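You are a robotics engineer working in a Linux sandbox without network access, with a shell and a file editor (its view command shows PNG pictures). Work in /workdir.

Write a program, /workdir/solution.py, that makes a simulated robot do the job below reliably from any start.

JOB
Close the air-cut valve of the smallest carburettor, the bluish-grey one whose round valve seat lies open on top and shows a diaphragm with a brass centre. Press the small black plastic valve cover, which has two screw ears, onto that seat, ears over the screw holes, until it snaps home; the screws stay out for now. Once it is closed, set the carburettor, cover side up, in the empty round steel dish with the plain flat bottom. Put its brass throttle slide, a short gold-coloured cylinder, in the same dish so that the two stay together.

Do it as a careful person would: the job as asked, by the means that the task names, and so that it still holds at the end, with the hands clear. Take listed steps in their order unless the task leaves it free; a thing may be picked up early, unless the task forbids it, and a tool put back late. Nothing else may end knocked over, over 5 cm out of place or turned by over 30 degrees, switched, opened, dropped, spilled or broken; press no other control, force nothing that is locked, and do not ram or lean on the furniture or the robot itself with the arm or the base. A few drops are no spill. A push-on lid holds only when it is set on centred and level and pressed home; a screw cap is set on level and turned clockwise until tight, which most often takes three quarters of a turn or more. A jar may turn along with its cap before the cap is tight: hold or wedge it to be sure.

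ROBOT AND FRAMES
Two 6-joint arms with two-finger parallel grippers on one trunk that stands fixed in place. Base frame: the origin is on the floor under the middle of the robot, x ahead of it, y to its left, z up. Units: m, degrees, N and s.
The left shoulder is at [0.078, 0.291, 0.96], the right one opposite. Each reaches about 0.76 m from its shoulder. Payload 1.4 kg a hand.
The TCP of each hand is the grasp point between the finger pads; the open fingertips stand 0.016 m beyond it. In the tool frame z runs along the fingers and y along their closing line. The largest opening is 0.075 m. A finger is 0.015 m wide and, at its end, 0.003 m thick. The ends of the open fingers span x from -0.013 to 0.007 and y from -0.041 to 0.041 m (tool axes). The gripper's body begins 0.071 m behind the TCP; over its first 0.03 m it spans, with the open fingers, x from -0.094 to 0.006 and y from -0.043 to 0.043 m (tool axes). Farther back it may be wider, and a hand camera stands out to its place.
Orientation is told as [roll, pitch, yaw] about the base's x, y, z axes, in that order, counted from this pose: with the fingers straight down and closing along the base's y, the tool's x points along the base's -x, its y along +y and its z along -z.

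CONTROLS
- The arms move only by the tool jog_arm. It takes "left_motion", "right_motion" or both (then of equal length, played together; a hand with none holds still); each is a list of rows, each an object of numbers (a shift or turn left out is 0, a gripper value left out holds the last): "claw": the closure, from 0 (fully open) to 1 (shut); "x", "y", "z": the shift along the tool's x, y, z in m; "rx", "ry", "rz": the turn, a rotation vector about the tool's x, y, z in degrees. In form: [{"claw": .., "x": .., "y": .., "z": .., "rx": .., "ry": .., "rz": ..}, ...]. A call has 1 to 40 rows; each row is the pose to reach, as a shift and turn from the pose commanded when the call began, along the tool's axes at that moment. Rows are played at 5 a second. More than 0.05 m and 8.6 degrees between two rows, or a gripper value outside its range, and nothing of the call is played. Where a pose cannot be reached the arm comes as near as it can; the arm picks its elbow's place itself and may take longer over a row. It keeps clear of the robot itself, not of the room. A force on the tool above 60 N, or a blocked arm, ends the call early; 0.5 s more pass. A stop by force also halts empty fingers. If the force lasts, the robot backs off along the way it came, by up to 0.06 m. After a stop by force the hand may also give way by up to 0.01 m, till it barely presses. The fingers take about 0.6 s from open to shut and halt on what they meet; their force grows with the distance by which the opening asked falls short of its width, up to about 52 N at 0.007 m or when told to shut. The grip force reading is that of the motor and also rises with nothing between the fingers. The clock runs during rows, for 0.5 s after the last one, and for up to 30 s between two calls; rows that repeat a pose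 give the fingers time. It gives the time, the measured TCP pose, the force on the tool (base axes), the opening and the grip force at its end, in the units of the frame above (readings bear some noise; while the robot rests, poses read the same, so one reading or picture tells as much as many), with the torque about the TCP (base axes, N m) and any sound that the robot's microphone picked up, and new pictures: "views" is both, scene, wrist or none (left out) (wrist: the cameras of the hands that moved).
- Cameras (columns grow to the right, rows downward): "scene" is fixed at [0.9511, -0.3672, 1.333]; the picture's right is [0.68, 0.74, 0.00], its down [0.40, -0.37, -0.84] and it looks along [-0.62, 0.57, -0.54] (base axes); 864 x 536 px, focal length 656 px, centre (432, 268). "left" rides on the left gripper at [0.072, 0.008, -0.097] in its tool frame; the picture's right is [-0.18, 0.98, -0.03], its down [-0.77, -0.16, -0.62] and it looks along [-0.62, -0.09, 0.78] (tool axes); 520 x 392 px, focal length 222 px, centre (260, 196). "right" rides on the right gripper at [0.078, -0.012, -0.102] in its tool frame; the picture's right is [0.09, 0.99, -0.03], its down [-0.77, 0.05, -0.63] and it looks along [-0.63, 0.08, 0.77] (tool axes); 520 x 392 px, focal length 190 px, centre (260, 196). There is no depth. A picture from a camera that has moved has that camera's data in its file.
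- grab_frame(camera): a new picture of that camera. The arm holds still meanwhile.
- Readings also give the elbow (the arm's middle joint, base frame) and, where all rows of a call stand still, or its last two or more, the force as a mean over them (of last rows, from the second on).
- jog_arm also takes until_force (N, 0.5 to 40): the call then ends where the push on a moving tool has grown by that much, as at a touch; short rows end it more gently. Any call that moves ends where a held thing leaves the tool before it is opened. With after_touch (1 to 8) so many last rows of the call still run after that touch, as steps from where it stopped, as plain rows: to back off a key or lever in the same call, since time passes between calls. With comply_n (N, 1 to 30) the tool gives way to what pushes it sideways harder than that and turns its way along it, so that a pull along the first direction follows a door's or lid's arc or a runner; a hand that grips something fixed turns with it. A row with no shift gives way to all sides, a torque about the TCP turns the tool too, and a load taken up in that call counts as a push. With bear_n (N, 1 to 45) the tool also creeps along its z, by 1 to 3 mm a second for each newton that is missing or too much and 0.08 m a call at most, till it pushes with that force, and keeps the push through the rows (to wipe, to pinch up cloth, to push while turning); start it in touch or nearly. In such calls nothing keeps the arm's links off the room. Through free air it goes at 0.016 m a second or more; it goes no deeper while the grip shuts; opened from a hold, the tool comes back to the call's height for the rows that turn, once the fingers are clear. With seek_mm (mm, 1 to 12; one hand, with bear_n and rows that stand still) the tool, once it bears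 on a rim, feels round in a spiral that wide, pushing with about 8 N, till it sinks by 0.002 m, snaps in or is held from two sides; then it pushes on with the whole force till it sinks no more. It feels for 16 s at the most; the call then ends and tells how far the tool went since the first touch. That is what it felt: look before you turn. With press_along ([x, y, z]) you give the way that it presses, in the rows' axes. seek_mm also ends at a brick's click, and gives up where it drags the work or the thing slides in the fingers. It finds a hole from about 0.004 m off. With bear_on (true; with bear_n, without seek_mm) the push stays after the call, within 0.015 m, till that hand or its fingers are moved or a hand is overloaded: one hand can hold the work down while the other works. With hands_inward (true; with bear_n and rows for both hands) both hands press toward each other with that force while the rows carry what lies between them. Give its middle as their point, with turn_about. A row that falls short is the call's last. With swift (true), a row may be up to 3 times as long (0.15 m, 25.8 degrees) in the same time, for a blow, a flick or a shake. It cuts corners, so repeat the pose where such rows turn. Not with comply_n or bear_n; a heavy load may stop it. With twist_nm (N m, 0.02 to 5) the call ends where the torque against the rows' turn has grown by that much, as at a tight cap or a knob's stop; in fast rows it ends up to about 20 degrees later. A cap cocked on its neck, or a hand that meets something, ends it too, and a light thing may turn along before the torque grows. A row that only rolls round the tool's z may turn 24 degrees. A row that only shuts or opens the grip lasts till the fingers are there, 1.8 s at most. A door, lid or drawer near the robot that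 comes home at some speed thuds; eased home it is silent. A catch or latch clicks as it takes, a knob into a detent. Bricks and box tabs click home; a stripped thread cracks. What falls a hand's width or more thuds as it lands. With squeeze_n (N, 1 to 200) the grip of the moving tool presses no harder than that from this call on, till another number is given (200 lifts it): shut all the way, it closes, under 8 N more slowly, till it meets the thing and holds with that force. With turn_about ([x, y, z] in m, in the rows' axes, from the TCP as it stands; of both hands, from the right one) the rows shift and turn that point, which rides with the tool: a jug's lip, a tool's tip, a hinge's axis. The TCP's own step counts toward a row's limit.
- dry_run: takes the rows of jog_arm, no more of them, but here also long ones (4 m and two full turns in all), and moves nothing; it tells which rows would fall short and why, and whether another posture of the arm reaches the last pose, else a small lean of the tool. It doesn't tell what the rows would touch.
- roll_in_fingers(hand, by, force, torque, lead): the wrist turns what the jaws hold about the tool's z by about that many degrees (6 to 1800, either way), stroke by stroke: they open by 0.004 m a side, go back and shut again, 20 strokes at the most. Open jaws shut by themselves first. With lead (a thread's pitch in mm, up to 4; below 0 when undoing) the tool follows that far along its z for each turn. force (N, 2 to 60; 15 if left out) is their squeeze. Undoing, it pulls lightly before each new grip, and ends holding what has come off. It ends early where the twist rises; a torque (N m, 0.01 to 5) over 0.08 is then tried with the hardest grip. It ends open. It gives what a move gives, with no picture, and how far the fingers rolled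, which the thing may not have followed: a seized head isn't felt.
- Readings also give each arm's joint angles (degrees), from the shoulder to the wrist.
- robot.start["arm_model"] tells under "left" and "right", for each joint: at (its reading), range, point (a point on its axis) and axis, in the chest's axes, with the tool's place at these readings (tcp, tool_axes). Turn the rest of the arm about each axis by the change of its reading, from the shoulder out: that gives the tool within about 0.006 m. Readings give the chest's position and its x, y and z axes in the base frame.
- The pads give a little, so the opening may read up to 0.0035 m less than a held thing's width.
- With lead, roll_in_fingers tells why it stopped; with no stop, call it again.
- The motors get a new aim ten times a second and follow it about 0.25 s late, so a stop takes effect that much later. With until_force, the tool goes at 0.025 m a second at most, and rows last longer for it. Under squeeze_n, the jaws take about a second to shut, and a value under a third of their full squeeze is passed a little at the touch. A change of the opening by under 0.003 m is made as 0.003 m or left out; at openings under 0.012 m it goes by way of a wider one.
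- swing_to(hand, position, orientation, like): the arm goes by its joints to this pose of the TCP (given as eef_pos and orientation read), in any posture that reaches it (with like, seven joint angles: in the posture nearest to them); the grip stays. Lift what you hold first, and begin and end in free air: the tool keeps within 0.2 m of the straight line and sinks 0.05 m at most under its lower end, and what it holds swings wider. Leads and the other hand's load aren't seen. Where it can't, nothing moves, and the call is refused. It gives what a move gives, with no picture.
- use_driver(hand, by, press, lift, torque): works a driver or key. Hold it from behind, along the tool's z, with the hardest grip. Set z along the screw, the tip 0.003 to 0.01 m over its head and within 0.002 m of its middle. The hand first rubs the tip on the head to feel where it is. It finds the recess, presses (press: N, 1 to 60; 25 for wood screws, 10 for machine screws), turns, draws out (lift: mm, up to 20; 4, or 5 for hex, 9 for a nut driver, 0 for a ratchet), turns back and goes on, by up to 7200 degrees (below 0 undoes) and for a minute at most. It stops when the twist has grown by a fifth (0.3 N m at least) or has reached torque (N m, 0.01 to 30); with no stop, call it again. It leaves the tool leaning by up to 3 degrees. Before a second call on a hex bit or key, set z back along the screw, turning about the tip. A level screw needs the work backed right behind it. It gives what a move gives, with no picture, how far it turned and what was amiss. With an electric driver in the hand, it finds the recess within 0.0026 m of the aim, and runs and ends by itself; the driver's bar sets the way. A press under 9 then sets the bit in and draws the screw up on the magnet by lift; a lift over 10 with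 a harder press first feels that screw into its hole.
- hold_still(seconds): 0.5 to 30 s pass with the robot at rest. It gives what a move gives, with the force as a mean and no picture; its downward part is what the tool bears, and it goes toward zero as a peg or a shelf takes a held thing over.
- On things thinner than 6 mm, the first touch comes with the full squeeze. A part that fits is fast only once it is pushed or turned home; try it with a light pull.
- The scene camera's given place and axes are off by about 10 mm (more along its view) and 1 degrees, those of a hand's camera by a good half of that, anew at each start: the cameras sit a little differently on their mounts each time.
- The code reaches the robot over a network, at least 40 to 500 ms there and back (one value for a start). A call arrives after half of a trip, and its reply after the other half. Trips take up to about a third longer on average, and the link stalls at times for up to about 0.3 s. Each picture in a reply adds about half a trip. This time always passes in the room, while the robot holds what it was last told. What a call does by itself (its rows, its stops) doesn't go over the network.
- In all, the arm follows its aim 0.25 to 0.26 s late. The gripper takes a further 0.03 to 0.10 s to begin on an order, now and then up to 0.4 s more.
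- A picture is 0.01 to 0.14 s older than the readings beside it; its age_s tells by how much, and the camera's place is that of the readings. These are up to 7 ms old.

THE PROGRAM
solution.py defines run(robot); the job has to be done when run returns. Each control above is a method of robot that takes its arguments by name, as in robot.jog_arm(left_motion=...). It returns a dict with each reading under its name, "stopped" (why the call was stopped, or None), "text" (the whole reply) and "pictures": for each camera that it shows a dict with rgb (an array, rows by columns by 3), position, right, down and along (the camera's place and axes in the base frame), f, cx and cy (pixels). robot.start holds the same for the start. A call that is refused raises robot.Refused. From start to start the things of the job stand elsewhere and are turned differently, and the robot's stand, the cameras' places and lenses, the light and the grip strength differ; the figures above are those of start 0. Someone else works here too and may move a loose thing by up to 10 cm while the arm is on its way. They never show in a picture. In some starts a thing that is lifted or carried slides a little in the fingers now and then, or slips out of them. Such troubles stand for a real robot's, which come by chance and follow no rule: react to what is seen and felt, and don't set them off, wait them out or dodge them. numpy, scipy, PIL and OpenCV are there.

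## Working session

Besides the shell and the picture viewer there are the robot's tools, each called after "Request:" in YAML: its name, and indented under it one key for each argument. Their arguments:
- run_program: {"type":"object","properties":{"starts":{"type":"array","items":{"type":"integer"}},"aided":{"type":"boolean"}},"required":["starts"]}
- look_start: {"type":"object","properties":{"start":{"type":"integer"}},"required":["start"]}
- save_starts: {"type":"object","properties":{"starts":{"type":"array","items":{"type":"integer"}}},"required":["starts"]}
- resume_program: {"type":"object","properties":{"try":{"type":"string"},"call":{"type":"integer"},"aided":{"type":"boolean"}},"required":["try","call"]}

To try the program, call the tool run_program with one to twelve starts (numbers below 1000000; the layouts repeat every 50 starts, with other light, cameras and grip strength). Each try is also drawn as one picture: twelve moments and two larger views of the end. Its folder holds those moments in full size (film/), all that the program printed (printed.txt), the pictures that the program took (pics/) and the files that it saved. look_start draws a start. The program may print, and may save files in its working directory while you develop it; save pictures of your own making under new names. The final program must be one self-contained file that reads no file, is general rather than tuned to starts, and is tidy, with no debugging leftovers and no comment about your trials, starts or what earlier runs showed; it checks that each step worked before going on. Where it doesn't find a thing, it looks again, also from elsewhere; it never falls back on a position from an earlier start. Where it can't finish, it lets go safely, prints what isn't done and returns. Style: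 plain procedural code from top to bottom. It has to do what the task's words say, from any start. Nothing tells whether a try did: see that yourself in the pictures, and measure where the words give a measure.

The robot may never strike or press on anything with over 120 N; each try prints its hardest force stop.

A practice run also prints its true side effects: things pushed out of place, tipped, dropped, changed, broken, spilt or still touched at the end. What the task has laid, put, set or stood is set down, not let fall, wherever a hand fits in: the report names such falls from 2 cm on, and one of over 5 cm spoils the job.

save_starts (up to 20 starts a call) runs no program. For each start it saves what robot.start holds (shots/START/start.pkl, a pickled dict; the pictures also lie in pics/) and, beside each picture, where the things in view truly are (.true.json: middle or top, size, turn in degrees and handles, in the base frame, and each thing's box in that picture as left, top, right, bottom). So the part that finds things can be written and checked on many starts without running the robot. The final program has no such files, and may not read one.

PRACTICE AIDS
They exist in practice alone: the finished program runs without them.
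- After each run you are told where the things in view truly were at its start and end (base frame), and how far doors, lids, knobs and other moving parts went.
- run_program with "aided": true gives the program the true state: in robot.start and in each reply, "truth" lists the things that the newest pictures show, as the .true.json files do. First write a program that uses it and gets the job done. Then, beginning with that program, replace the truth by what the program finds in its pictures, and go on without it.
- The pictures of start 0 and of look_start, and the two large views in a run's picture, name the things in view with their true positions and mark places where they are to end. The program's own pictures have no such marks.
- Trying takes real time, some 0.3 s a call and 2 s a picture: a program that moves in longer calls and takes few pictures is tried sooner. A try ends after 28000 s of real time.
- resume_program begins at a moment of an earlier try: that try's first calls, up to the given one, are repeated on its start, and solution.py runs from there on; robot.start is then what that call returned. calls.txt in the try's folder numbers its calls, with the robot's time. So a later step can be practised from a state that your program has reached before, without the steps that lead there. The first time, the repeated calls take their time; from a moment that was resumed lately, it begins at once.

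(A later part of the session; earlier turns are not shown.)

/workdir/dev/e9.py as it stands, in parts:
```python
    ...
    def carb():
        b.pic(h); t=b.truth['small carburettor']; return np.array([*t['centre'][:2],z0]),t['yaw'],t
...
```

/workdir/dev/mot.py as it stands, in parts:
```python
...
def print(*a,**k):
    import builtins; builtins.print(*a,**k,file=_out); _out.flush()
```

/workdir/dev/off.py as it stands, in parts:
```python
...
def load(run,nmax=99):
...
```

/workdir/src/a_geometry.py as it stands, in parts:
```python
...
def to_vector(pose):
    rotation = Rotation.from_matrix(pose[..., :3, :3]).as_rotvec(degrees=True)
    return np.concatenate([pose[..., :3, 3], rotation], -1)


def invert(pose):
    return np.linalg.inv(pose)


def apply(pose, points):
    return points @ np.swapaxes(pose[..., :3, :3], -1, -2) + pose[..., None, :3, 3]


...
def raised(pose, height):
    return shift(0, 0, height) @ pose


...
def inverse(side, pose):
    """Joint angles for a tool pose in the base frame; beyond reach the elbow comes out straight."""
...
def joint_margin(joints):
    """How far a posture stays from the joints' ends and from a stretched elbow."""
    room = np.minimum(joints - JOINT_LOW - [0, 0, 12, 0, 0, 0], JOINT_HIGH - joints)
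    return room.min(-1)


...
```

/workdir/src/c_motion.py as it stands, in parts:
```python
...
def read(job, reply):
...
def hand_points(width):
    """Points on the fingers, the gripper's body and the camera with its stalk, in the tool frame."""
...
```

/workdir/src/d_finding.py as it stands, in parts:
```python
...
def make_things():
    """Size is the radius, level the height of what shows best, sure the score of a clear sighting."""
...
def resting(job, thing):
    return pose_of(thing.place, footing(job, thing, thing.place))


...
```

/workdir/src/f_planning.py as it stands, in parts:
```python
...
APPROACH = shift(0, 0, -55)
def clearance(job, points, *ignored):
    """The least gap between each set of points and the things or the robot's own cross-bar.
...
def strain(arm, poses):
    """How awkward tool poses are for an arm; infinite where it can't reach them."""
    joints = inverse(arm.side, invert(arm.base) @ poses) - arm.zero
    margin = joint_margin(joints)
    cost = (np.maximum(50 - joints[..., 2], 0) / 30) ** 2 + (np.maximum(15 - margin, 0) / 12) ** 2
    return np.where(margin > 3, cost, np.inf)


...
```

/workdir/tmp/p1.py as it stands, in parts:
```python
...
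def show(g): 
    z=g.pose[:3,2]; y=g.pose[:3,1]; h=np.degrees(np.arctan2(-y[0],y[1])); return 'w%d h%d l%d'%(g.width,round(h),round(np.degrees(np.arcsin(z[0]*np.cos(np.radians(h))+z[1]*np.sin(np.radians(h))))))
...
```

```bash
cd /workdir && cat src/e_looking.py src/f_planning.py src/g_handling.py src/z_run.py
```

```text
# ---------------------------------------------------------------- looking

def look(job, arm):
    """Take a hand's picture, and learn from it where the hand truly is."""
    view = add_view(job, job.robot.grab_frame(camera=arm.name)['pictures'][arm.name], arm)
    calibrate(job, 2)
    arm.trim = view.pose @ invert(view.given)
    return view


def look_over(job):
    view = make_view(job.robot.grab_frame(camera='scene')['pictures']['scene'])
    view.pose = job.views[0].pose
    blank_out(view, [part for arm in job.arms for part in arm_parts(arm)])
    return view


def viewpoints(job, arm, target, nearest, farthest, height):
    """Reachable tool poses from which a point shows beside the fingers, with their joint angles."""
    def spread(low, high):
        return job.random.uniform(low, high, 12000)

    sight = turn(Y, spread(-26, -12)) @ turn(X, spread(-22, 22)) @ shift(0, 0, spread(nearest, farthest))
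    seen_at = arm.mount[:3, 3] + sight[:, :3, 3]
    poses = (shift(*target) @ turn(Z, spread(-180, 180)) @ turn(Y, 180 - spread(-30, 50))
             @ turn(X, spread(-40, 40)) @ shift(*-seen_at.T))
    joints = inverse(arm.side, invert(arm.base) @ poses)
    reachable = joint_margin(joints) > 8
    poses, joints = poses[reachable], joints[reachable]
    x, y, z = (apply(poses, hand_points(OPEN)) * [1, arm.side, 1]).min(1).T
    clear = (x > 170) & (y > -280) & (z > height)
    return poses[clear], joints[clear]


def look_at(job, target, distance, earlier=()):
    """Look at a point from as steeply above as a hand can, and not from where earlier views did."""
    options = []
    for arm in job.arms:
        poses, _ = viewpoints(job, arm, target, distance, distance + 250, TRAVEL_HEIGHT)
        sight = (poses @ arm.mount)[:, :3, 3] - target
        way = sight / length(sight)[:, None]
        cost = length(sight) / way[:, Z] ** 1.5 * (1.25 if arm.parked else 1)
        for view in earlier:
            other = view.pose[:3, 3] - target
            cost *= 1 + np.exp(-length(way - other / length(other)) ** 2 / 0.1)
        options += zip(cost, [arm] * len(cost), poses)
    if not options:
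        return look_over(job)
    _, arm, pose = min(options, key=lambda option: option[0])
    call_up(job, arm)
    travel(job, arm, pose)
    return look(job, arm)


def overview(job):
    """Take fresh pictures from above, each time from other places, till they cover the bench."""
    map_bench(job)
    job.overview = [look_over(job)]
    unseen = job.bench & (FROM_SHOULDER < 730)
    for side in (1, -1):
        for _ in range(7):
            need = blur(np.float32(unseen), 12) * (CHART[..., Y] * side > 0)
            if need.max() < 0.3:
                break
            target = job.random.choice(CHART[need > 0.9 * need.max()])
            job.overview.append(look_at(job, target, 280))
            seen = cv2.erode(sharpness(job.overview[-1], CHART), np.ones((7, 7))) > 0.1
            unseen &= ~seen & (length(CHART - target) > 60)


def inspect(job, thing, guess):
    """Look at a place closely from two sides; gives the score and place of the thing there."""
    target, views = (*guess[:2], thing.level), []
    for _ in range(2):
        views.append(look_at(job, target, max(150, 2.8 * thing.size), views))
    job.close_ups = views
    return recognise(job, views, thing, guess)


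def locate(job, thing):
    """Find a thing where it was last, or else by searching the bench."""
    for attempt in range(3):
        if attempt or not job.overview:
            overview(job)
        score = 0
        for guess in search(job, job.overview, thing)[:3] if thing.place is None else [thing.place]:
            find = inspect(job, thing, guess)
            if find[0] > score:
                score, thing.place = find
            if score > thing.sure:
                break
        thing.known = score > 0.82 * thing.sure
        if thing.known:
            return
        thing.place = None
    raise Trouble(f'the {thing.name} is not to be found')


def confirm(job, arm, thing):
    """Make sure that a thing is still in its place; a steep look also refines that place."""
    views = [look(job, arm)]
    sight = views[0].pose[:3, 3] - (*thing.place[:2], thing.level)
    steep = sight[Z] > 0.65 * length(sight) and thing is not job.dish
    if not steep:
        views.append(look_over(job))
    for view in views:
        blank_out(view, [apply(tool_pose(arm), part) for part in arm.holding])
    score, place = max((refine([view], thing, thing.place, footing(job, thing, thing.place))
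                        for view in views), key=lambda find: find[0])
    if score < 0.45 * thing.sure:
        raise Trouble(f'the {thing.name} has been moved')
    if steep and score > 0.65 * thing.sure:
        thing.place = place


def survey(job):
    """Show each hand's camera the bench from many postures, and calibrate from these pictures."""
    scene = add_view(job, job.robot.grab_frame(camera='scene')['pictures']['scene'])
    marks = scene.marks[length(scene.marks) < 800]
    middle = np.median(marks, 0) if len(marks) > 50 else (500, 0)
    for arm in job.arms:
        poses, joints = viewpoints(job, arm, (*middle, 0), 200, 480, TRAVEL_HEIGHT + 20)
        if len(poses) < 20:
            continue
        call_up(job, arm)
        novelty = np.full(len(poses), 1e3)
        distance = length((poses @ arm.mount)[:, :3, 3] - (*middle, 0))
        for width in (OPEN, OPEN, OPEN, 26, 26, 26, 26, OPEN, OPEN, OPEN):
            choice = np.argmax(novelty / distance)
            novelty = np.minimum(novelty, length((joints - joints[choice]) * [2, 1, 1, 1, 1, 0.6]))
            if abs(arm.width - width) > 3:
                set_fingers(job, arm, width)
            travel(job, arm, poses[choice])
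            find_fingertips(add_view(job, job.robot.grab_frame(camera=arm.name)['pictures'][arm.name], arm))
        park(job, arm)
    calibrate(job, 12)
    scene.given, scene.slip, scene.doubt = scene.pose, np.zeros(6), scene.doubt / 1000


def begin(robot):
    job = Record(robot=robot, arms=[], views=[], links=[], errors=np.zeros(len(ERROR_DOUBT)),
                 snapped=False, overview=[], things=make_things(), random=np.random.default_rng(0))
    job.dish, job.carb, job.cover, job.slide = job.things
    for name, side in (('left', 1), ('right', -1)):
        pose = read_pose(robot.start, name)
        joints = inverse(side, pose)
        job.arms.append(Record(
            name=name, side=side, joints=joints, aim=joints, command=joints, lead=np.zeros(6), load=0, holding=[], parked=False,
            given_mount=invert(pose) @ camera_pose(robot.start['pictures'][name]), trim=np.eye(4),
            base=shift(0, 0, -ROUGH_BENCH), zero=0, scale=0, sag=0))
    read(job, robot.start)
    return job


# ---------------------------------------------------------------- planning

HOP_COST = 2.0
APPROACH = shift(0, 0, -55)


def clearance(job, points, *ignored):
    """The least gap between each set of points and the things or the robot's own cross-bar.

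    A set whose first point is in the dish is kept within the dish's wall, any other outside it.
    """
    gap = np.maximum(points[..., X] - 140, points[..., Z] - 130)
    for thing in others(job, *ignored):
        local = apply(invert(resting(job, thing)), points)
        if thing is job.dish:
            out = length(local[..., :2]) - np.interp(local[..., Z], (DISH_FLOOR, 42), (62, 72))
            out = np.where(out[..., :1] < 0, np.maximum(-out, out - 14), out - 4)
            gap = np.minimum(gap, np.maximum(out, local[..., Z] - 42))
        else:
            for part in thing.parts:
                gap = np.minimum(gap, np.maximum(part.min(0) - local, local - part.max(0)).max(-1))
    return gap.min(-1)


def strain(arm, poses):
    """How awkward tool poses are for an arm; infinite where it can't reach them."""
    joints = inverse(arm.side, invert(arm.base) @ poses) - arm.zero
    margin = joint_margin(joints)
    cost = (np.maximum(50 - joints[..., 2], 0) / 30) ** 2 + (np.maximum(15 - margin, 0) / 12) ** 2
    return np.where(margin > 3, cost, np.inf)


def efforts(job, thing, poses, *ignored, room=0):
    """Cost of picking up or setting down a thing: a row for each arm and grip, a column for each pose."""
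    table = []
    for arm, grip in product(job.arms, thing.grips):
        tool = poses @ grip.pose
        cost = grip.cost / 2 + strain(arm, tool)
        usable = np.isfinite(cost)
        tool = tool[usable]
        points = hand_points(grip.width + room if room else grip.opening)
        low = points[apply(grip.pose, points)[:, Z] < 60]
        gap = clearance(job, apply(tool, low), thing, *ignored)
        cost[usable] += (np.where(gap > -3, (np.maximum(9 - gap, 0) / 6) ** 2, np.inf)
                         + (strain(arm, tool @ APPROACH) + strain(arm, raised(tool, 55))) / 5)
        table.append(cost)
    return np.array(table)


def resting_poses(job, thing):
    """Where a thing is, followed by some poses on clear bench where it could be put meanwhile."""
    clutter = blur(chart(job.overview, 'edges', 0), 3) > 0.2
    clutter |= cv2.dilate(chart(job.overview, 'warmth', 0), np.ones((19, 19))) < 0.15
    free = (job.from_edge > 0.8 * thing.size + 14) & (FROM_SHOULDER < 640) & (CHART[..., X] > 220)
    for other in others(job):
        distance = length(CHART[..., :2] - other.place[:2]) - other.size
        clutter &= distance > 30
        free &= distance < 450 if other is thing else distance > thing.size + 20
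    free &= cv2.distanceTransform(np.uint8(~clutter), cv2.DIST_L2, 3) * CHART_STEP > thing.size + 40
    places = np.repeat(CHART[free], 6, axis=0)
    draw = np.maximum(np.repeat(FROM_SHOULDER[free], 6), 450) - job.random.gumbel(0, 100, len(places))
    places = places[np.argsort(draw)[:2000]]
    places[:, 2] = job.random.uniform(-180, 180, len(places))
    return np.vstack([[resting(job, thing)], pose_of(places)])


def cost_to_go(table, arrival):
    """Least cost from each pose, where ending in a pose has its own cost of arrival."""
    cost = arrival
    for _ in range(3):
        cost = np.minimum(cost, HOP_COST + (table + (table + cost).min(1)[:, None]).min(0))
    return cost


def next_hop(job, thing, poses, table, arrival):
    """Arm, grip and goal of the next move from the first pose; None where no move helps."""
    way = length(poses[:, :3, 3] - poses[0, :3, 3]) / 500
    total = HOP_COST + table[:, :1] + table + way + cost_to_go(table, arrival)
    if total.min() >= arrival[0]:
        return None
    row, column = np.unravel_index(total.argmin(), total.shape)
    return *list(product(job.arms, thing.grips))[row], poses[column]


def slide_goals(job):
    """Poses for the slide in the dish beside the carburettor's flange, and their efforts."""
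    poses = np.array([pose_of((*job.dish.place[:2], job.carb.place[2] + bearing), height)
                      @ shift(out, 0, 0) @ turn(Z, yaw) for bearing, out, yaw, height
                      in product(range(150, 241, 15), (36, 43), (60, 90, 120), (DISH_FLOOR + 2, DISH_FLOOR + 9))])
    poses = poses[clearance(job, apply(poses, SLIDE_PART[::5]), job.slide) > 1]
    return poses, efforts(job, job.slide, poses, room=5) + (poses[:, Z, 3] - DISH_FLOOR) / 6


def carb_goals(job):
    """Poses for the carburettor in the dish; their efforts count that of adding the slide."""
    poses = np.array([pose_of((*job.dish.place[:2], yaw)) @ shift(*aside, DISH_FLOOR)
                      for yaw, aside in product(range(0, 360, 20), ((14, 2), (8, -4)))])
    table, place = efforts(job, job.carb, poses, room=6), job.carb.place
    for column in np.flatnonzero(np.isfinite(table.min(0))):
        job.carb.place = place_of(poses[column])
        table[:, column] += slide_goals(job)[1].min(initial=12)
    job.carb.place = place
    return poses, table


def plan_to_dish(job, thing):
    goals, last = carb_goals(job) if thing is job.carb else slide_goals(job)
    poses = resting_poses(job, thing)
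    table = np.hstack([efforts(job, thing, poses), last])
    arrival = np.r_[np.full(len(poses), np.inf), np.zeros(len(goals))]
    return next_hop(job, thing, np.vstack([poses, goals]), table, arrival)


def pressing_efforts(job, carb_poses):
    """Cost of pressing the cover home, for each arm and grip and each pose of the carburettor."""
    seats = carb_poses @ COVER_HOME
    return np.array([(grip.cost if grip.presses else np.inf) + 6 * strain(arm, seats @ grip.pose)
                     + strain(arm, raised(seats, 55) @ grip.pose)
                     for arm, grip in product(job.arms, job.cover.grips)])


def plan_closing(job):
    """The thing to move next on the way to a closed valve, and its hop; a goal of None is the seat."""
    carb_poses, cover_poses = resting_poses(job, job.carb), resting_poses(job, job.cover)
    pressing = pressing_efforts(job, carb_poses)
    start = np.r_[0, np.full(len(cover_poses) - 1, np.inf)]
    table, unhindered = efforts(job, job.cover, cover_poses), efforts(job, job.cover, cover_poses, job.carb)
    here, elsewhere = ((pressing + (costs + cost_to_go(costs, start)).min(1)[:, None]).min(0)
                       for costs in (table, unhindered))
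    moving = efforts(job, job.carb, carb_poses)
    onward = cost_to_go(moving, np.minimum((moving + carb_goals(job)[1].min(1)[:, None]).min(0), 30))
    hop = next_hop(job, job.carb, carb_poses, moving, np.r_[here[0], elsewhere[1:]] + 0.7 * onward)
    if hop or np.isinf(here[0]):
        return job.carb, hop
    direct = table + pressing[:, :1]
    arm, grip = list(product(job.arms, job.cover.grips))[direct[:, 0].argmin()]
    return job.cover, next_hop(job, job.cover, cover_poses, table, direct.min(0)) or (arm, grip, None)


def plan_nudge(job):
    """Arm and path on which shut fingers push the carburettor round, its bowl toward the robot."""
    options = []
    for arm, heading, lean, angle in product(job.arms, range(120, 241, 10), (35, 45, 51, 57), (22, 35)):
        angles = np.linspace(-12, angle, 9)
        path = (pose_of(job.carb.place) @ shift(0, 25, 0) @ turn(Z, -angles)
                @ hand_pose(30, -62, 28, heading + angles, lean, finger_span(lean, 19)[1]))
        points = apply(path, hand_points(0))
        if min(clearance(job, points[0]), *clearance(job, points, job.carb)) > 0:
            cost = strain(arm, path).max() + abs(heading - 170) / 60 + abs(lean - 45) / 30 - angle / 10
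            options.append((cost, arm, path))
    cost, arm, path = min(options, key=lambda option: option[0], default=(np.inf, None, None))
    if np.isinf(cost):
        raise Trouble('the carburettor is out of reach')
    return arm, path


# ---------------------------------------------------------------- handling

def holds(arm, grip):
    return abs(arm.width - grip.width) < 3 + grip.width / 12


def pick(job, thing, arm, grip):
    """Take a thing and lift it a little; gives the tool's pose in the thing's frame."""
    call_up(job, arm)
    set_fingers(job, arm, OPEN)
    travel(job, arm, raised(resting(job, thing), 25) @ grip.pose @ APPROACH)
    confirm(job, arm, thing)
    pose = resting(job, thing) @ grip.pose
    set_fingers(job, arm, grip.opening)
    move(job, arm, pose @ APPROACH)
    near = pose @ shift(0, 0, -36 if thing is job.carb else -8)
    move(job, arm, near)
    settle(job, arm, near, 1.5)
    move(job, arm, pose, 3)
    settle(job, arm, pose, 0.6 if grip.presses else 1.3)
    held = invert(resting(job, thing)) @ tool_pose(arm)
    set_fingers(job, arm, 0, squeeze_n=60)
    if not holds(arm, grip):
        let_go(job, arm, grip.opening)
        raise Trouble(f'the fingers missed the {thing.name}')
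    held = held @ shift(0, (invert(held) @ grip.pose)[Y, 3], 0)
    arm.load, arm.holding = thing.weight, [apply(invert(held), part) for part in thing.parts]
    return held


def let_go(job, arm, opening):
    """Open the fingers and draw them back the way they point."""
    arm.load, arm.holding = 0, []
    set_fingers(job, arm, opening)
    pose = tool_pose(arm)
    move(job, arm, raised(pose, 6) @ shift(0, 0, -12), 3)
    move(job, arm, raised(pose, 25) @ APPROACH)


def carry(job, thing, arm, held, goal):
    """Bring a held thing over a goal, keeping it level and above what lies on the way."""
    joints = np.linspace(arm.joints, joints_for(arm, goal @ held), 24)
    places = np.array([place_of(pose) for pose in arm.trim @ true_pose(arm, joints) @ invert(held)])
    height = goal[Z, 3] + 18
    for other in others(job, thing):
        if length(places[:, :2] - other.place[:2]).min() < thing.size + other.size:
            height = max(height, apply(resting(job, other), np.vstack(other.parts))[:, Z].max() + 11)
    while height < TRAVEL_HEIGHT and clearance(
            job, apply(pose_of(places, height) @ held, hand_points(arm.width)), thing).min() < 7:
        height += 5
    path = pose_of(places, height) @ held
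    move(job, arm, path[0], 5)
    settle(job, arm, path[0], 3)
    follow(job, arm, joints_for(arm, path), 10)


def set_down(job, thing, arm, held, goal):
    """Lower a held thing onto a goal beneath it, and let go once it has got there."""
    pose = goal @ held
    settle(job, arm, raised(pose, tool_pose(arm)[Z, 3] - pose[Z, 3]), 3)
    move(job, arm, raised(pose, 10), 5)
    settle(job, arm, raised(pose, 10), 2.5)
    depth = goal[Z, 3] - footing(job, thing, place_of(goal)) + 1
    move(job, arm, raised(pose, -depth), 2, press=arm.load + 0.5)
    if tool_pose(arm)[Z, 3] > pose[Z, 3] + 8:
        raise Trouble(f'something is in the way of the {thing.name}')
    arm.load = 0
    follow(job, arm, arm.joints, 2)
    thing.place = place_of(goal)
    let_go(job, arm, arm.width + (8 if goal[Z, 3] else 16))


def put_back(job, thing, arm, grip, held):
    """Return a thing that is still held to where it was picked up."""
    if holds(arm, grip):
        carry(job, thing, arm, held, resting(job, thing))
        set_down(job, thing, arm, held, resting(job, thing))


def transfer(job, thing, arm, grip, goal):
    held = pick(job, thing, arm, grip)
    try:
        carry(job, thing, arm, held, goal)
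        if goal[Z, 3]:
            confirm(job, arm, job.dish)
        set_down(job, thing, arm, held, goal)
    except Trouble:
        put_back(job, thing, arm, grip, held)
        raise


def nudge(job):
    arm, path = plan_nudge(job)
    call_up(job, arm)
    travel(job, arm, raised(path[0], 25) @ APPROACH)
    confirm(job, arm, job.carb)
    set_fingers(job, arm, 0)
    move(job, arm, path[0] @ APPROACH)
    move(job, arm, path[0], 5)
    settle(job, arm, path[0], 2)
    follow(job, arm, joints_for(arm, path), 2)
    move(job, arm, path[-1] @ APPROACH, 5)
    set_fingers(job, arm, OPEN)


# ---------------------------------------------------------------- closing the valve

def measure_hold(job, arm, held):
    """Hold the cover over plain bench beside the seat, and see how it sits in the fingers."""
    over_seat = raised(resting(job, job.carb) @ COVER_HOME, 18)
    poses = over_seat @ shift(*np.vstack([disc(0, 0, 50, 0), disc(0, 0, 80, 0)]).T)
    eye = (held @ arm.mount)[:3, 3]
    behind = apply(poses, np.linspace(0, -eye * over_seat[Z, 3] / eye[Z], 8))
    cost = (np.maximum(40 - clearance(job, behind, job.cover), 0) + strain(arm, poses @ held)
            + length(poses[:, :3, 3] - over_seat[:3, 3]) / 10)
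    move(job, arm, poses[cost.argmin()] @ held)
    view = look(job, arm)
    expected = tool_pose(arm) @ invert(held)
    score, place = refine([view], job.cover, place_of(expected), expected[Z, 3])
    if score < 0.5:
        raise Trouble('the valve cover has shifted in the fingers')
    return invert(pose_of(place) @ invert(pose_of(place_of(expected))) @ expected) @ tool_pose(arm)


def press_cover(job, arm, held, asides):
    """Press the held cover onto the seat, at small offsets in turn, till it snaps home."""
    move(job, arm, raised(resting(job, job.carb) @ COVER_HOME, 55) @ held)
    confirm(job, arm, job.carb)
    home = resting(job, job.carb) @ COVER_HOME
    move(job, arm, raised(home, 12) @ held)
    for aside in asides:
        pose = home @ shift(*aside, 0) @ held
        move(job, arm, raised(pose, 5), 3)
        settle(job, arm, raised(pose, 5), 0.5)
        move(job, arm, raised(pose, -1), 1.5, press=1.5)
        for force in (4, 8):
            move(job, arm, raised(pose, -1), press=force)
            if job.snapped:
                follow(job, arm, arm.joints, 2, press=1)
                let_go(job, arm, arm.width + 10)
                return True
    move(job, arm, raised(home, 18) @ held, 3)
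    return False


def fit_cover(job, arm, grip):
    held = pick(job, job.cover, arm, grip)
    try:
        carry(job, job.cover, arm, held, resting(job, job.carb) @ COVER_HOME)
        for asides in ([(0, 0)], [(0, 0), (2, 0), (-1, 1.7), (-1, -1.7)], [(-2, 0), (1, 1.7), (1, -1.7)]):
            held = measure_hold(job, arm, held)
            if press_cover(job, arm, held, asides):
                return
        raise Trouble("the valve cover didn't snap home")
    except Trouble:
        put_back(job, job.cover, arm, grip, held)
        raise


# ---------------------------------------------------------------- the job

def advance(job):
    """See how the work stands and do the next step; tells whether there was one left to do."""
    job.carb.looks = CARB_CLOSED if job.snapped else CARB_OPEN
    job.carb.dish_looks = job.carb.looks[1:]
    if job.snapped:
        job.cover.place, job.cover.known, job.dish.known = None, True, False
    for thing in job.things:
        if not thing.known:
            locate(job, thing)
    if not job.snapped:
        thing, hop = plan_closing(job)
    elif not footing(job, job.carb, job.carb.place):
        thing, hop = job.carb, plan_to_dish(job, job.carb)
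    elif not footing(job, job.slide, job.slide.place):
        thing, hop = job.slide, plan_to_dish(job, job.slide)
    else:
        return False
    thing.known = job.carb.known = False
    if hop is None and thing is job.carb:
        nudge(job)
    elif hop is None:
        raise Trouble(f'the {thing.name} is out of reach')
    elif hop[2] is None:
        fit_cover(job, *hop[:2])
    else:
        transfer(job, thing, *hop)
    return True


def run(robot):
    job = begin(robot)
    for arm in job.arms:
        park(job, arm)
    survey(job)
    troubles = 0
    for _ in range(14):
        try:
            if not advance(job):
                print('done')
                break
        except Trouble as trouble:
            print(trouble)
            troubles += 1
            for thing in job.things:
                thing.known = False
            for arm in job.arms:
                arm.load, arm.holding = 0, []
                park(job, arm)
                set_fingers(job, arm, OPEN)
            if troubles > 2:
                break
    for arm in job.arms:
        park(job, arm)
```

```bash
cd /workdir && cat b.sh dev/tail.py dev/ed.py dev/off.py dev/see.py dev/tr.py tmp/p1.py; ls runs | tail -30; ls runs/021_start3
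```

```text
#!/bin/sh
cat /workdir/src/[a-y]*.py "${1:-/workdir/src/z_run.py}" /workdir/dev/tail.py > /workdir/solution.py && python -m py_compile /workdir/solution.py

# ======== development only
import pickle, time, traceback, builtins
np.set_printoptions(linewidth=200,precision=2,suppress=True)
_out=open('out.txt','w'); DBG={'log':[],'truth':{},'n':0,'t':0}
def dbg(*a):
    builtins.print(DBG['n'],*a,file=_out); _out.flush()
class Spy:
    def __init__(s,r):
        s.r=r; s.start=r.start; s.Refused=r.Refused; s.note('start',{},r.start)
    def note(s,n,k,o):
        DBG['log'].append((n,k,{a:b for a,b in o.items() if a!='pictures'})); DBG['t']=o.get('t',DBG['t'])
        for t in o.get('truth') or []: DBG['truth'][t['name']]=t
        if 't' in o: DBG['last']=o
        ex=[l for l in o['text'].split('\n') if l and not l.startswith(('left_','right_','chest','t:','truth','right joints','left joints'))]
        if n not in('start','grab_frame') and (ex or o.get('stopped')): dbg('   >>',n,o.get('stopped'),str(ex)[:300])
    def __getattr__(s,n):
        def f(**k):
            o=getattr(s.r,n)(**k); DBG['n']+=1; s.note(n,k,o); return o
        return f
_make_view=make_view; ALLV=[]
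def make_view(picture,arm=None):
    v=_make_view(picture,arm); v.rgb=picture['rgb']; v.truth=dict(DBG['truth']); v.n=DBG['n']; ALLV.append(v); return v
_begin=begin
def begin(robot):
    DBG['job']=_begin(robot); return DBG['job']
_run=run
def run(robot):
    t0=time.process_time()
    try: _run(Spy(robot))
    except Exception: dbg(traceback.format_exc()); builtins.print('CRASH',traceback.format_exc()[-300:])
    finally:
        dbg('cpu',time.process_time()-t0,'sim',DBG['t'])
        job=DBG['job']; job.robot=None
        for v in ALLV:
            for k in ('grey','warmth','free','looks','tone','edges'): vars(v).pop(k,None)
        job.links=np.array(job.links,'f4')
        keep=Record(**{k:v for k,v in vars(job).items() if k in('arms','views','links','errors','misfit')})
        pickle.dump((keep,ALLV,DBG['log']),open('job.pkl','wb'))
def _gs(g):
    z=g.pose[:3,2]; y=g.pose[:3,1]; h=np.degrees(np.arctan2(-y[0],y[1])); return 'w%d h%d l%d'%(g.width,round(h),round(np.degrees(np.arcsin(z[0]*np.cos(np.radians(h))+z[1]*np.sin(np.radians(h))))))
def _f(a): return '('+' '.join('%.1f'%x for x in np.ravel(a))+')'
def _wrap(name,before=None,after=None):
    f=globals().get(name)
    if f is None: return
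    def g(*a,**k):
        s=before(*a,**k) if before else None
        try: r=f(*a,**k)
        except Trouble as t:
            if not getattr(t,'told',0): t.told=1; dbg('!! TROUBLE',name,t)
            raise
        if after: after(r,s,*a,**k)
        return r
    globals()[name]=g
_wrap('refine',None,lambda r,s,*a,**k: DBG.setdefault('ref',[]).append(r))
_wrap('inspect',None,lambda r,s,job,th,guess: dbg('inspect',th.name[-5:],'%.2f'%r[0],'(%d %d %d)'%(*r[1][:2],wrap(r[1][2])),'moved %.1f'%length((r[1]-guess)[:2])))
_wrap('overview',lambda job: dbg('overview'))
def _look_after(r,s,job,arm): DBG['jump']=_f((tool_pose(arm)-s)[:3,3])+' n%d'%sum(l[0]==len(job.views)-1 for l in job.links)
_wrap('look',lambda job,arm: tool_pose(arm),_look_after)
_confirm=confirm
def confirm(job,arm,th):
    DBG['ref']=[]; p=th.place
    try: _confirm(job,arm,th)
    finally: dbg(' confirm',th.name[-5:],*['%.2f %s'%(r[0],_f(r[1]-p)) for r in DBG['ref']],'jump',DBG['jump'])
_wrap('pick',lambda job,th,arm,g: dbg('PICK',th.name[-5:],arm.name,_gs(g)),lambda r,s,job,th,arm,g: dbg(' held',_f(to_vector(r@invert(g.pose))),'w%.1f'%arm.width,'bend%d'%arm.joints[2]))
_wrap('set_down',lambda job,th,arm,held,goal: dbg(' set_down',_f(place_of(goal)),'z%d'%goal[2,3],'from z%d'%(tool_pose(arm)@invert(held))[2,3],'load%.1f'%arm.load,'w%.1f'%arm.width) or DBG.update(want=goal@held,held=held))
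_wrap('let_go',lambda job,arm,o: dbg(' let_go w%.1f'%arm.width,_f(to_vector(DBG['held']@invert(DBG.pop('want'))@tool_pose(arm)@invert(DBG['held']))) if 'want' in DBG else ''))
_wrap('measure_hold',None,lambda r,s,job,arm,held: dbg(' in hand %.2f'%DBG['ref'][-1][0],_f(to_vector(held@invert(r))),'w%.1f'%arm.width))
_wrap('press_cover',lambda job,arm,held,a: DBG.update(held=held))
def _move_after(r,s,job,arm,pose,pace=8,press=0):
    if press>=1.5 and not arm.load: dbg('  press',press,_f(to_vector(invert(resting(job,job.carb)@COVER_HOME)@tool_pose(arm)@invert(DBG['held']))),'bend%d'%arm.joints[2],job.snapped)
_wrap('move',None,_move_after)
_wrap('nudge',lambda job: dbg('NUDGE'))
for _n in ('carry','locate','fit_cover','advance'): _wrap(_n)
import glob,re
def sub(a,b):
    hits=[f for f in glob.glob('/workdir/src/*.py') if a in open(f).read()]
    assert len(hits)==1 and open(hits[0]).read().count(a)==1,(a,hits)
    s=open(hits[0]).read(); open(hits[0],'w').write(s.replace(a,b))
def fun(name,text):
    """replace a whole top-level function"""
    hits=[f for f in glob.glob('/workdir/src/*.py') if '\ndef '+name+'(' in open(f).read()]
    assert len(hits)==1,(name,hits)
    s=open(hits[0]).read(); i=s.index('\ndef '+name+'(')+1; m=re.search(r'\n\n\n',s[i:]); j=i+m.end() if m else len(s)
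    open(hits[0],'w').write(s[:i]+(text.strip('\n')+'\n\n\n' if text else '')+s[j:])
import sys,pickle,glob,time; sys.path.insert(0,'/workdir/dev')
for f in sorted(glob.glob('/workdir/src/[a-y]*.py')): exec(compile(open(f).read(),f,'exec'))
from plot import grid,panel
np.set_printoptions(linewidth=220,precision=2,suppress=True)
def rpose(o,h):
    T=shift(*np.multiply(o[h+'_eef_pos'],1000)); T[:3,:3]=Rotation.from_euler('xyz',o[h+'_orientation'],degrees=True).as_matrix(); return T@turn(Y,180)
def load(run,nmax=99):
    log=pickle.load(open(f'/workdir/runs/{run}/log.pkl','rb')); s=log[0][2]
    job=Record(views=[],links=[],errors=np.zeros(len(ERROR_DOUBT)),random=np.random.default_rng(0))
    job.arms=[Record(name=h,side=sd,given_mount=invert(rpose(s,h))@camera_pose(s['pictures'][h])) for h,sd in (('left',1),('right',-1))]
    for a in job.arms: a.mount=a.given_mount
    truth={}
    for i,(n,k,o) in enumerate(log):
        for t in o.get('truth') or []: truth[t['name']]=t
        for a in job.arms:
            if a.name+'_eef_pos' in o: a.joints=inverse(a.side,rpose(o,a.name)); a.width=o[a.name+'_gripper_width']*1000
        for c,p in o['pictures'].items():
            if (i==0 and c!='scene') or len(job.views)>=nmax or (c=='scene' and job.views): continue
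            v=add_view(job,p,{a.name:a for a in job.arms}.get(c)); v.truth=dict(truth); v.rgb=p['rgb']
            if v.arm and v.width>20: find_fingertips(v)
    return job
def from_above(v,im,c,half,step,h=0.): return sample(v,im,level_grid(c,half,step,h))
def refill(v):
    pic=dict(rgb=v.rgb,f=v.focal,cx=v.centre[0]+.5,cy=v.centre[1]+.5,position=[0,0,0],right=[1,0,0],down=[0,1,0],along=[0,0,1])
    a=None
    if v.arm: a=Record(joints=v.joints,width=v.width,mount=v.arm.mount)
    w=make_view(pic,a)
    for k in ('grey','warmth','free','tone','edges'): setattr(v,k,getattr(w,k))
    if not v.arm: blank_out(v,[p for s in (1,-1) for p in arm_parts(Record(side=s,joints=np.array([40.*s,0,72,84,0,0])))])
    return v
def loadjob(run,marks=False):
    job,allv,log=pickle.load(open(f'/workdir/runs/{run}/job.pkl','rb')); job.random=np.random.default_rng(0)
    job.links=[tuple(l) for l in job.links.astype(float)]
    for v in allv:
        refill(v)
        if marks and hasattr(v,'marks'): find_marks(v)
    job.all=allv; job.log=log
    return job
def bgr(v): return np.ascontiguousarray(np.asarray(v.rgb,'u1')[...,::-1])
def label(im,t,c=(0,255,255)):
    im=np.ascontiguousarray(im); cv2.putText(im,t,(3,13),0,0.45,(0,0,0),3); cv2.putText(im,t,(3,13),0,0.45,c,1); return im
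NAMES=dict(carb='small carburettor',cover='black valve cover',dish='steel parts dish',slide='brass throttle slide')
def tplace(v,k):
    t=v.truth.get(NAMES[k]); 
    return None if t is None else np.array([t['centre'][0]*1000,t['centre'][1]*1000,t['yaw']])
# see.py RUN n1 n2 ... : pictures of these calls (numbers as in out.txt)
import sys,pickle,cv2,numpy as np; sys.path.insert(0,'/workdir/dev'); from plot import grid
out=[]
for a in sys.argv[1:]:
    if '_' in a: r=a; V=pickle.load(open(f'/workdir/runs/{r}/job.pkl','rb'))[1]; continue
    v=min(V,key=lambda v:abs(v.n-int(a))); im=cv2.resize(np.asarray(v.rgb,'u1')[...,::-1],(520,392),interpolation=cv2.INTER_AREA)
    cv2.putText(im,f'{r} {v.n}',(3,385),0,.45,(0,255,255)); out.append(im)
grid(out,min(3,len(out)))
# tr.py RUN key from to : truth of a thing by call
exec(open('/workdir/dev/off.py').read())
job,allv,log=pickle.load(open(f'/workdir/runs/{sys.argv[1]}/job.pkl','rb')); last=None
for i,(n,k,o) in enumerate(log):
    for t in o.get('truth') or []:
        if t['name']==NAMES[sys.argv[2]]:
            s=(t['centre'],t['yaw'],t.get('tilt'),t['foot_top_z'])
            if s!=last: print(i,s); last=s
exec(open('/workdir/dev/off.py').read())
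def show(g): 
    z=g.pose[:3,2]; y=g.pose[:3,1]; h=np.degrees(np.arctan2(-y[0],y[1])); return 'w%d h%d l%d'%(g.width,round(h),round(np.degrees(np.arcsin(z[0]*np.cos(np.radians(h))+z[1]*np.sin(np.radians(h))))))
def simulate(job):
    line=''; stage=0
    for it in range(10):
        if stage==0: th,hop=plan_closing(job)
        else: th=(job.carb,job.slide)[stage-1]; hop=plan_to_dish(job,th)
        if not hop:
            if th is not job.carb: return line+' STUCK'
            try: plan_nudge(job)
            except Trouble: return line+' STUCK nudge'
            job.carb.place=place_of(pose_of(job.carb.place)@shift(0,25,0)@turn(Z,-30)@shift(0,-25,0)); line+=' |nudge'; continue
        arm,g,goal=hop; line+=f' |{th.name[-5:]} {arm.name[0]} {show(g)}'
        if goal is None: stage=1; job.cover.place=None; line+=' PRESS'; continue
        th.place=place_of(goal)
        if goal[2,3]>0: stage+=1; line+=' DISH%d'%goal[2,3]
        else: line+=' %d,%d'%tuple(th.place[:2])
        if stage==3: return line
    return line+' LOOP'
if __name__=='__main__':
  for r in sys.argv[1:]:
    job=loadjob(r); job.overview=[v for v in job.all if hasattr(v,'tag')] if r[:3]=='019' else job.views; map_bench(job); job.things=make_things(); job.dish,job.carb,job.cover,job.slide=job.things
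    for k,th in zip(('dish','carb','cover','slide'),job.things): th.place=tplace(job.all[-1],k)
    t0=time.time(); print(r[9:],simulate(job),'%ds'%(time.time()-t0),flush=True)
018_start13
018_start2
018_start3
018_start4
018_start5
018_start6
018_start7
018_start8
018_start9
019_start0
019_start11
019_start12
019_start15
019_start16
019_start17
019_start18
019_start19
019_start3
019_start9
020_start11
020_start15
020_start2
021_start0
021_start1
021_start11
021_start15
021_start17
021_start18
021_start20
021_start3
calls.txt
film
film.png
job.pkl
out.txt
pics
printed.txt
solution.py
```

```bash
cd /workdir && for s in 0 3 17 18; do echo == $s; cut -c1-330 runs/021_start$s/out.txt; done
```

```text
== 0
53 overview
78 inspect dish 0.63 (617 283 -21) moved 0.6
82 inspect ettor 0.77 (660 19 163) moved 0.2
88 inspect cover 0.93 (640 -132 -109) moved 0.3
92 inspect slide 0.61 (543 17 142) moved 0.8
92 NUDGE
97  confirm ettor 0.57 (-0.9 1.0 0.9) 0.78 (0.1 -0.2 -0.2) jump (1.0 0.6 1.1) n272
107 inspect ettor 0.78 (679 10 140) moved 21.3
107 PICK ettor right w49 h-90 l58
113  confirm ettor 0.35 (8.4 9.0 5.8) 0.72 (0.2 -0.1 -0.1) jump (0.2 -0.5 -0.1) n217
118  held (0.1 0.4 -0.8 0.2 0.0 0.2) w49.8 bend41
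122  set_down (520.0 136.0 148.0) z0 from z16 load3.6 w49.8
127  let_go w49.8 (0.9 -0.9 1.7 -0.4 -0.2 0.1)
134 inspect ettor 0.77 (519 135 148) moved 0.8
134 PICK cover right w25 h116 l39
138  confirm cover 0.88 (-0.3 -0.1 0.1) 0.73 (0.5 0.3 0.1) jump (0.5 0.3 0.6) n135
144  held (0.5 -1.0 -0.4 -0.0 0.1 -0.2) w24.4 bend48
149  set_down (476.0 -36.0 -93.0) z0 from z16 load0.0 w24.4
153  let_go w24.4 (1.9 -0.2 0.6 -0.0 -0.4 0.1)
160 inspect ettor 0.77 (519 136 148) moved 0.1
164 inspect cover 0.93 (475 -38 -92) moved 2.4
164 PICK cover left w25 h-64 l-10
169  confirm cover 0.91 (-0.0 -0.0 0.1) jump (0.3 -0.6 -0.1) n82
176  held (0.1 -0.1 -0.2 0.2 -0.1 -0.0) w23.8 bend38
178    >> jog_arm None ['left hand out of reach, approached as far as the arm can: row 38 (row 38: joint 4 at its end (1 is at the shoulder); short by 0.003 m and 4.0 degrees)']
178 !! TROUBLE carry a pose was out of reach
180  set_down (475.2 -38.3 -92.6) z0 from z60 load0.0 w23.8
190  let_go w23.8 (-3.5 4.5 5.7 0.3 -0.3 1.7)
201 inspect dish 0.62 (617 284 -24) moved 0.5
205 inspect ettor 0.76 (519 135 148) moved 0.1
210 inspect cover 0.91 (480 -35 -90) moved 5.7
215 inspect slide 0.71 (542 16 143) moved 0.9
215 PICK cover left w25 h-64 l-10
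218  confirm cover 0.90 (0.0 0.1 0.4) jump (-0.4 -0.5 -0.2) n103
237  held (-0.0 -0.3 -1.9 -0.1 0.3 -0.1) w24.2 bend34
239    >> jog_arm None ['left hand out of reach, approached as far as the arm can: row 36 (row 36: joint 4 at its end (1 is at the shoulder); short by 0.003 m and 3.0 degrees)']
239 !! TROUBLE carry a pose was out of reach
243  set_down (480.0 -35.2 -90.2) z0 from z61 load0.0 w24.2
256  let_go w24.2 (-3.0 7.2 7.0 0.5 -0.5 1.4)
267 inspect dish 0.64 (616 283 -44) moved 0.7
271 inspect ettor 0.76 (519 135 148) moved 0.1
275 inspect cover 0.91 (485 -31 -87) moved 7.1
279 inspect slide 0.63 (543 16 140) moved 0.7
279 PICK cover left w25 h-64 l-10
283  confirm cover 0.91 (-0.2 -0.2 0.2) jump (0.1 -0.0 0.4) n265
299  held (-0.1 0.2 0.8 -0.0 0.1 -0.0) w20.8 bend29
303    >> jog_arm None ['left hand out of reach, approached as far as the arm can: row 36 (row 36: joint 4 at its end (1 is at the shoulder); short by 0.003 m and 3.0 degrees)']
303 !! TROUBLE carry a pose was out of reach
306  set_down (485.5 -31.2 -86.8) z0 from z67 load0.0 w19.6
324  let_go w18.6 (-1.1 5.7 7.6 0.3 -1.1 1.3)
331 cpu 120.89622965299999 sim 964.9
== 3
53 overview
83 inspect dish 0.63 (752 183 -23) moved 1.1
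89 inspect ettor 0.73 (623 -36 -62) moved 0.3
94 inspect cover 0.89 (654 -139 -100) moved 0.3
101 inspect slide 0.72 (548 181 7) moved 0.6
101 PICK ettor right w68 h90 l43
107  confirm ettor 0.67 (-0.2 -0.4 -0.5) 0.64 (0.1 0.2 0.1) jump (0.6 -0.0 0.1) n337
116  held (0.1 -0.9 -0.7 0.3 -0.1 -0.1) w63.6 bend54
120  set_down (504.0 -236.0 -36.4) z0 from z21 load3.6 w63.6
124  let_go w63.6 (0.3 -0.6 -0.3 -0.1 -0.3 0.1)
131 inspect ettor 0.72 (505 -239 -34) moved 3.7
131 PICK cover right w25 h96 l46
135  confirm cover 0.84 (-0.5 0.6 -0.3) 0.91 (0.4 0.5 -0.2) jump (0.5 0.7 0.3) n57
142  held (0.1 -0.7 0.2 0.0 -0.2 -0.0) w24.2 bend55
145  set_down (472.0 -112.0 -24.2) z0 from z26 load0.0 w24.2
149  let_go w24.2 (0.6 -2.1 -0.3 -0.1 0.5 -0.4)
156 inspect ettor 0.73 (505 -239 -34) moved 0.3
161 inspect cover 0.90 (471 -114 -23) moved 2.1
161 PICK cover right w25 h116 l0
164  confirm cover 0.90 (-0.2 -0.2 -0.4) jump (-0.5 -0.4 -0.3) n239
170  held (-0.1 0.3 0.4 0.2 -0.1 0.0) w23.9 bend55
175  in hand 0.67 (0.2 -1.0 -0.0 0.0 0.0 -0.5) w23.7
177  confirm ettor 0.66 (1.0 -0.7 -0.1) jump (0.0 0.0 0.0) n0
182    >> jog_arm stopped in row 1 (right hand): the held thing left the tool; the commanded pose is now the measured one ['stopped in row 1 (right hand): the held thing left the tool; the commanded pose is now the measured one']
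182 !! TROUBLE move stopped in row 1 (right hand): the held thing left the tool; the commanded pose is now the measured one
190 inspect dish 0.64 (752 182 -33) moved 0.6
196 inspect ettor 0.49 (499 -242 -40) moved 7.9
196 overview
230 inspect ettor 0.52 (498 -241 -39) moved 1.7
234 inspect ettor 0.29 (639 -750 91) moved 23.1
240 inspect ettor 0.24 (767 384 167) moved 31.6
244 inspect cover 0.30 (456 -117 -43) moved 15.8
244 overview
271 inspect cover 0.50 (692 149 -174) moved 6.9
275 inspect cover 0.55 (775 351 -18) moved 9.0
279 inspect cover 0.34 (432 11 -29) moved 20.3
279 overview
308 inspect cover 0.43 (591 -735 -177) moved 10.1
314 inspect cover 0.52 (776 349 -13) moved 11.9
320 inspect cover 0.27 (474 -260 -74) moved 22.7
320 !! TROUBLE locate the valve cover is not to be found
328 inspect dish 0.64 (752 182 -53) moved 0.4
334 inspect ettor 0.49 (499 -241 -40) moved 1.1
334 overview
365 inspect ettor 0.49 (500 -242 -41) moved 0.7
369 inspect ettor 0.28 (545 -747 79) moved 21.8
373 inspect ettor 0.20 (373 -508 -40) moved 16.1
373 overview
404 inspect ettor 0.49 (499 -241 -40) moved 0.1
408 inspect ettor 0.29 (653 -764 -134) moved 24.0
414 inspect ettor 0.20 (802 140 -131) moved 18.2
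414 !! TROUBLE locate the carburettor is not to be found
418 cpu 240.94656786099998 sim 1368.3
== 17
54 overview
80 inspect dish 0.63 (693 -45 -13) moved 1.1
84 inspect ettor 0.71 (731 -253 159) moved 0.3
88 inspect cover 0.92 (665 -363 -66) moved 0.2
92 inspect slide 0.76 (607 -153 6) moved 0.4
92 NUDGE
95  confirm ettor 0.32 (-9.0 -1.0 8.8) 0.68 (0.1 0.1 -0.1) jump (0.1 0.2 0.5) n43
105 inspect ettor 0.71 (746 -261 132) moved 17.5
105 NUDGE
105 !! TROUBLE nudge the carburettor is out of reach
113 inspect dish 0.68 (694 -45 -33) moved 0.7
117 inspect ettor 0.70 (746 -261 131) moved 0.3
121 inspect cover 0.92 (664 -363 -67) moved 0.4
126 inspect slide 0.76 (607 -153 4) moved 0.9
126 NUDGE
126 !! TROUBLE nudge the carburettor is out of reach
134 inspect dish 0.62 (694 -44 -53) moved 0.7
140 inspect ettor 0.70 (746 -261 131) moved 0.2
144 inspect cover 0.91 (664 -363 -67) moved 0.1
148 inspect slide 0.75 (607 -153 5) moved 0.8
148 NUDGE
148 !! TROUBLE nudge the carburettor is out of reach
152 cpu 92.703269166 sim 525.4
== 18
54 overview
86 inspect dish 0.65 (623 167 -18) moved 0.6
92 inspect ettor 0.73 (713 31 100) moved 0.6
96 inspect cover 0.88 (664 -127 -87) moved 1.0
102 inspect slide 0.64 (626 64 165) moved 0.5
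102 NUDGE
102 !! TROUBLE nudge the carburettor is out of reach
110 inspect dish 0.64 (623 167 -38) moved 0.7
114 inspect ettor 0.73 (714 31 100) moved 0.7
120 inspect cover 0.93 (664 -128 -87) moved 1.1
126 inspect slide 0.64 (625 64 166) moved 0.4
126 NUDGE
126 !! TROUBLE nudge the carburettor is out of reach
134 inspect dish 0.65 (623 167 -35) moved 0.6
138 inspect ettor 0.74 (714 31 100) moved 0.1
144 inspect cover 0.90 (665 -129 -87) moved 1.4
150 inspect slide 0.57 (626 64 162) moved 0.6
150 NUDGE
150 !! TROUBLE nudge the carburettor is out of reach
154 cpu 76.00874004699999 sim 560.5
```

View /workdir/runs/021_start18/film.png

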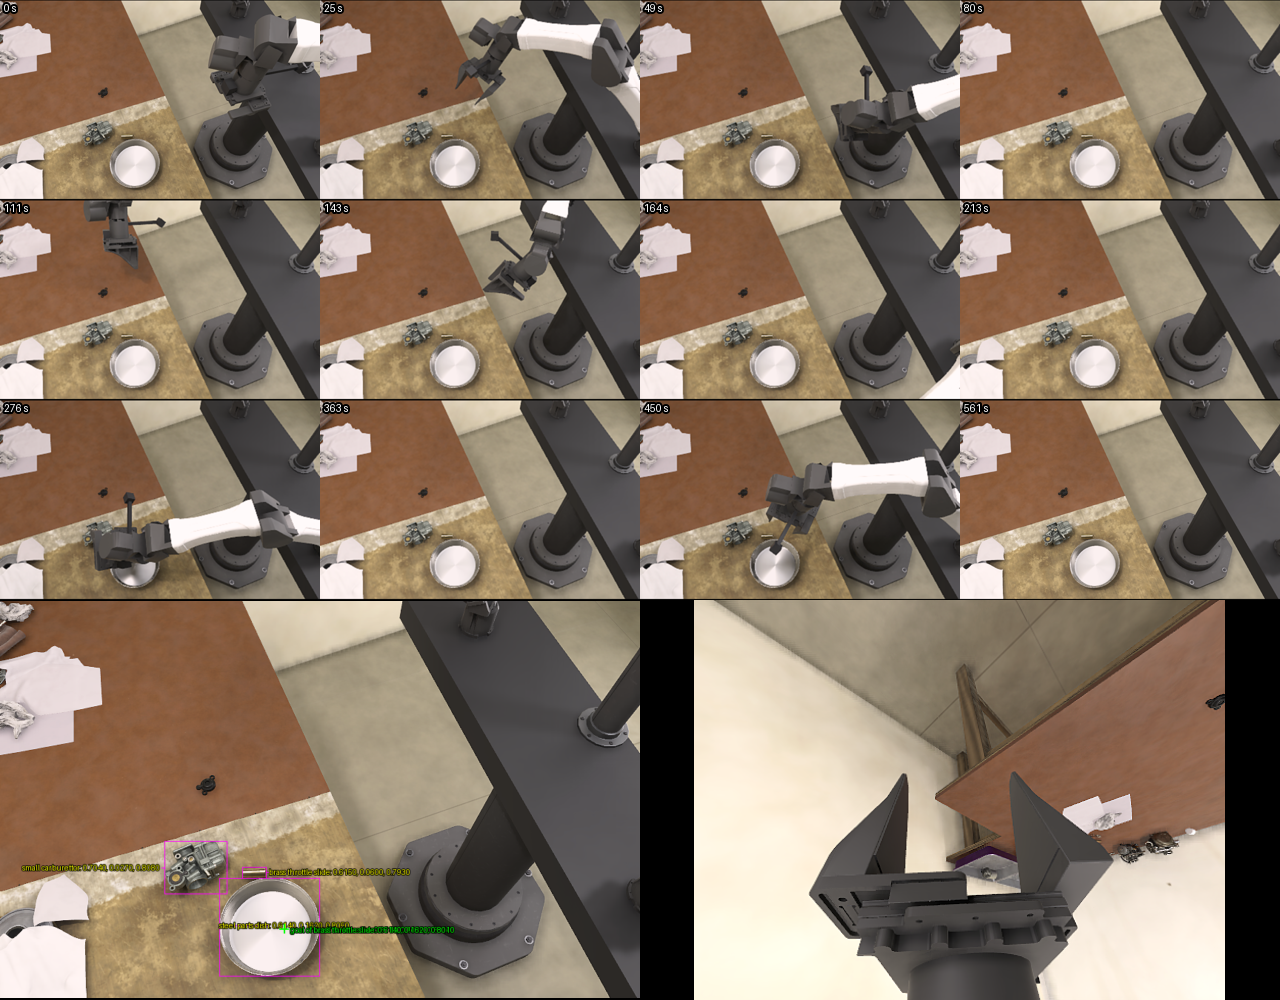

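```bash
cd /workdir && cat > tmp/q1.py <<'E'
exec(open('/workdir/tmp/p1.py').read().split("if __name__")[0])
for r,pl in (('021_start18',[(623,167,0),(714,31,100),(664,-127,-87),(626,64,165)]),('021_start17',[(693,-45,0),(746,-261,132),(665,-363,-66),(607,-153,6)])):
    job,allv,log=pickle.load(open(f'/workdir/runs/{r}/job.pkl','rb'))
    job.things=make_things(); job.dish,job.carb,job.cover,job.slide=job.things
    for th,p in zip(job.things,pl): th.place=np.array(p,float)
    for arm in job.arms:
        print(r,arm.name,'base',to_vector(arm.base),'zero',arm.zero)
        for g in job.carb.grips:
            tool=resting(job,job.carb)@g.pose
            j=inverse(arm.side,invert(arm.base)@tool)-arm.zero
            if joint_margin(j)>-12.5 and j[2]+arm.zero[2]>0.1:
                pts=hand_points(g.opening)
                print('  ',show(g),j,'gap %.1f'%clearance(job,apply(tool,pts),job.carb),'low %.1f'%apply(tool,pts[1:60])[:,2].min(),strain(arm,tool@APPROACH),strain(arm,raised(tool,55)))
E
python tmp/q1.py; sed -n 178,186p runs/021_start3/calls.txt | cut -c1-260; python dev/tr.py 021_start3 cover | tail -8; cat runs/021_start3/printed.txt
```

```text
021_start18 left base [  11.69    2.83 -779.09    0.07   -0.9     0.11] zero [ 0.64  0.56  0.63 -3.85  0.33 -0.76]
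   w49 h-90 l58 [-31.11  80.25  13.78  25.24 -33.31 -23.96] gap 16.6 low 9.6 0.07486357475560787 inf
021_start18 right base [  12.54   -1.18 -780.73   -0.06   -0.75    0.03] zero [ 0.15  0.05  0.09 -3.21  0.08  0.96]
   w49 h-90 l58 [31.01 77.91 20.73 15.22 17.54 11.03] gap 16.6 low 9.6 0.0 inf
021_start17 left base [  28.11   -3.05 -791.59   -0.27   -1.46   -0.06] zero [-0.23  1.02 -1.48  5.58 -1.44 -2.52]
021_start17 right base [  19.14   -6.82 -782.17    0.01   -1.55    0.01] zero [-0.04  0.56  0.42 -1.21 -1.4   3.39]
   w49 h-90 l58 [ -5.49  78.01  18.79  24.09 -37.21 -33.6 ] gap 20.2 low 9.6 0.09921705054332304 inf
178 515.7 s jog_arm
179 517.5 s jog_arm
180 519.0 s jog_arm
181 520.4 s jog_arm
182 521.4 s jog_arm
183 522.2 s jog_arm
184 527.6 s jog_arm
185 528.5 s swing_to
186 529.7 s jog_arm
173 ([0.501, -0.276, 0.852], -35.0, 1, [0.847, 0.857])
174 ([0.554, -0.332, 0.852], -35.0, 1, [0.847, 0.857])
176 ([0.5, -0.274, 0.889], -34.0, 1, [0.884, 0.894])
178 ([0.501, -0.274, 0.848], -34.0, 1, [0.843, 0.853])
179 ([0.501, -0.274, 0.841], -34.0, 1, [0.836, 0.846])
180 ([0.5, -0.274, 0.84], -34.0, 1, [0.835, 0.845])
181 ([0.5, -0.275, 0.84], -34.0, 1, [0.835, 0.845])
182 ([0.487, -0.277, 0.835], -37.0, 0, [0.831, 0.84])
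stopped in row 1 (right hand): the held thing left the tool; the commanded pose is now the measured one
the valve cover is not to be found
the carburettor is not to be found
```

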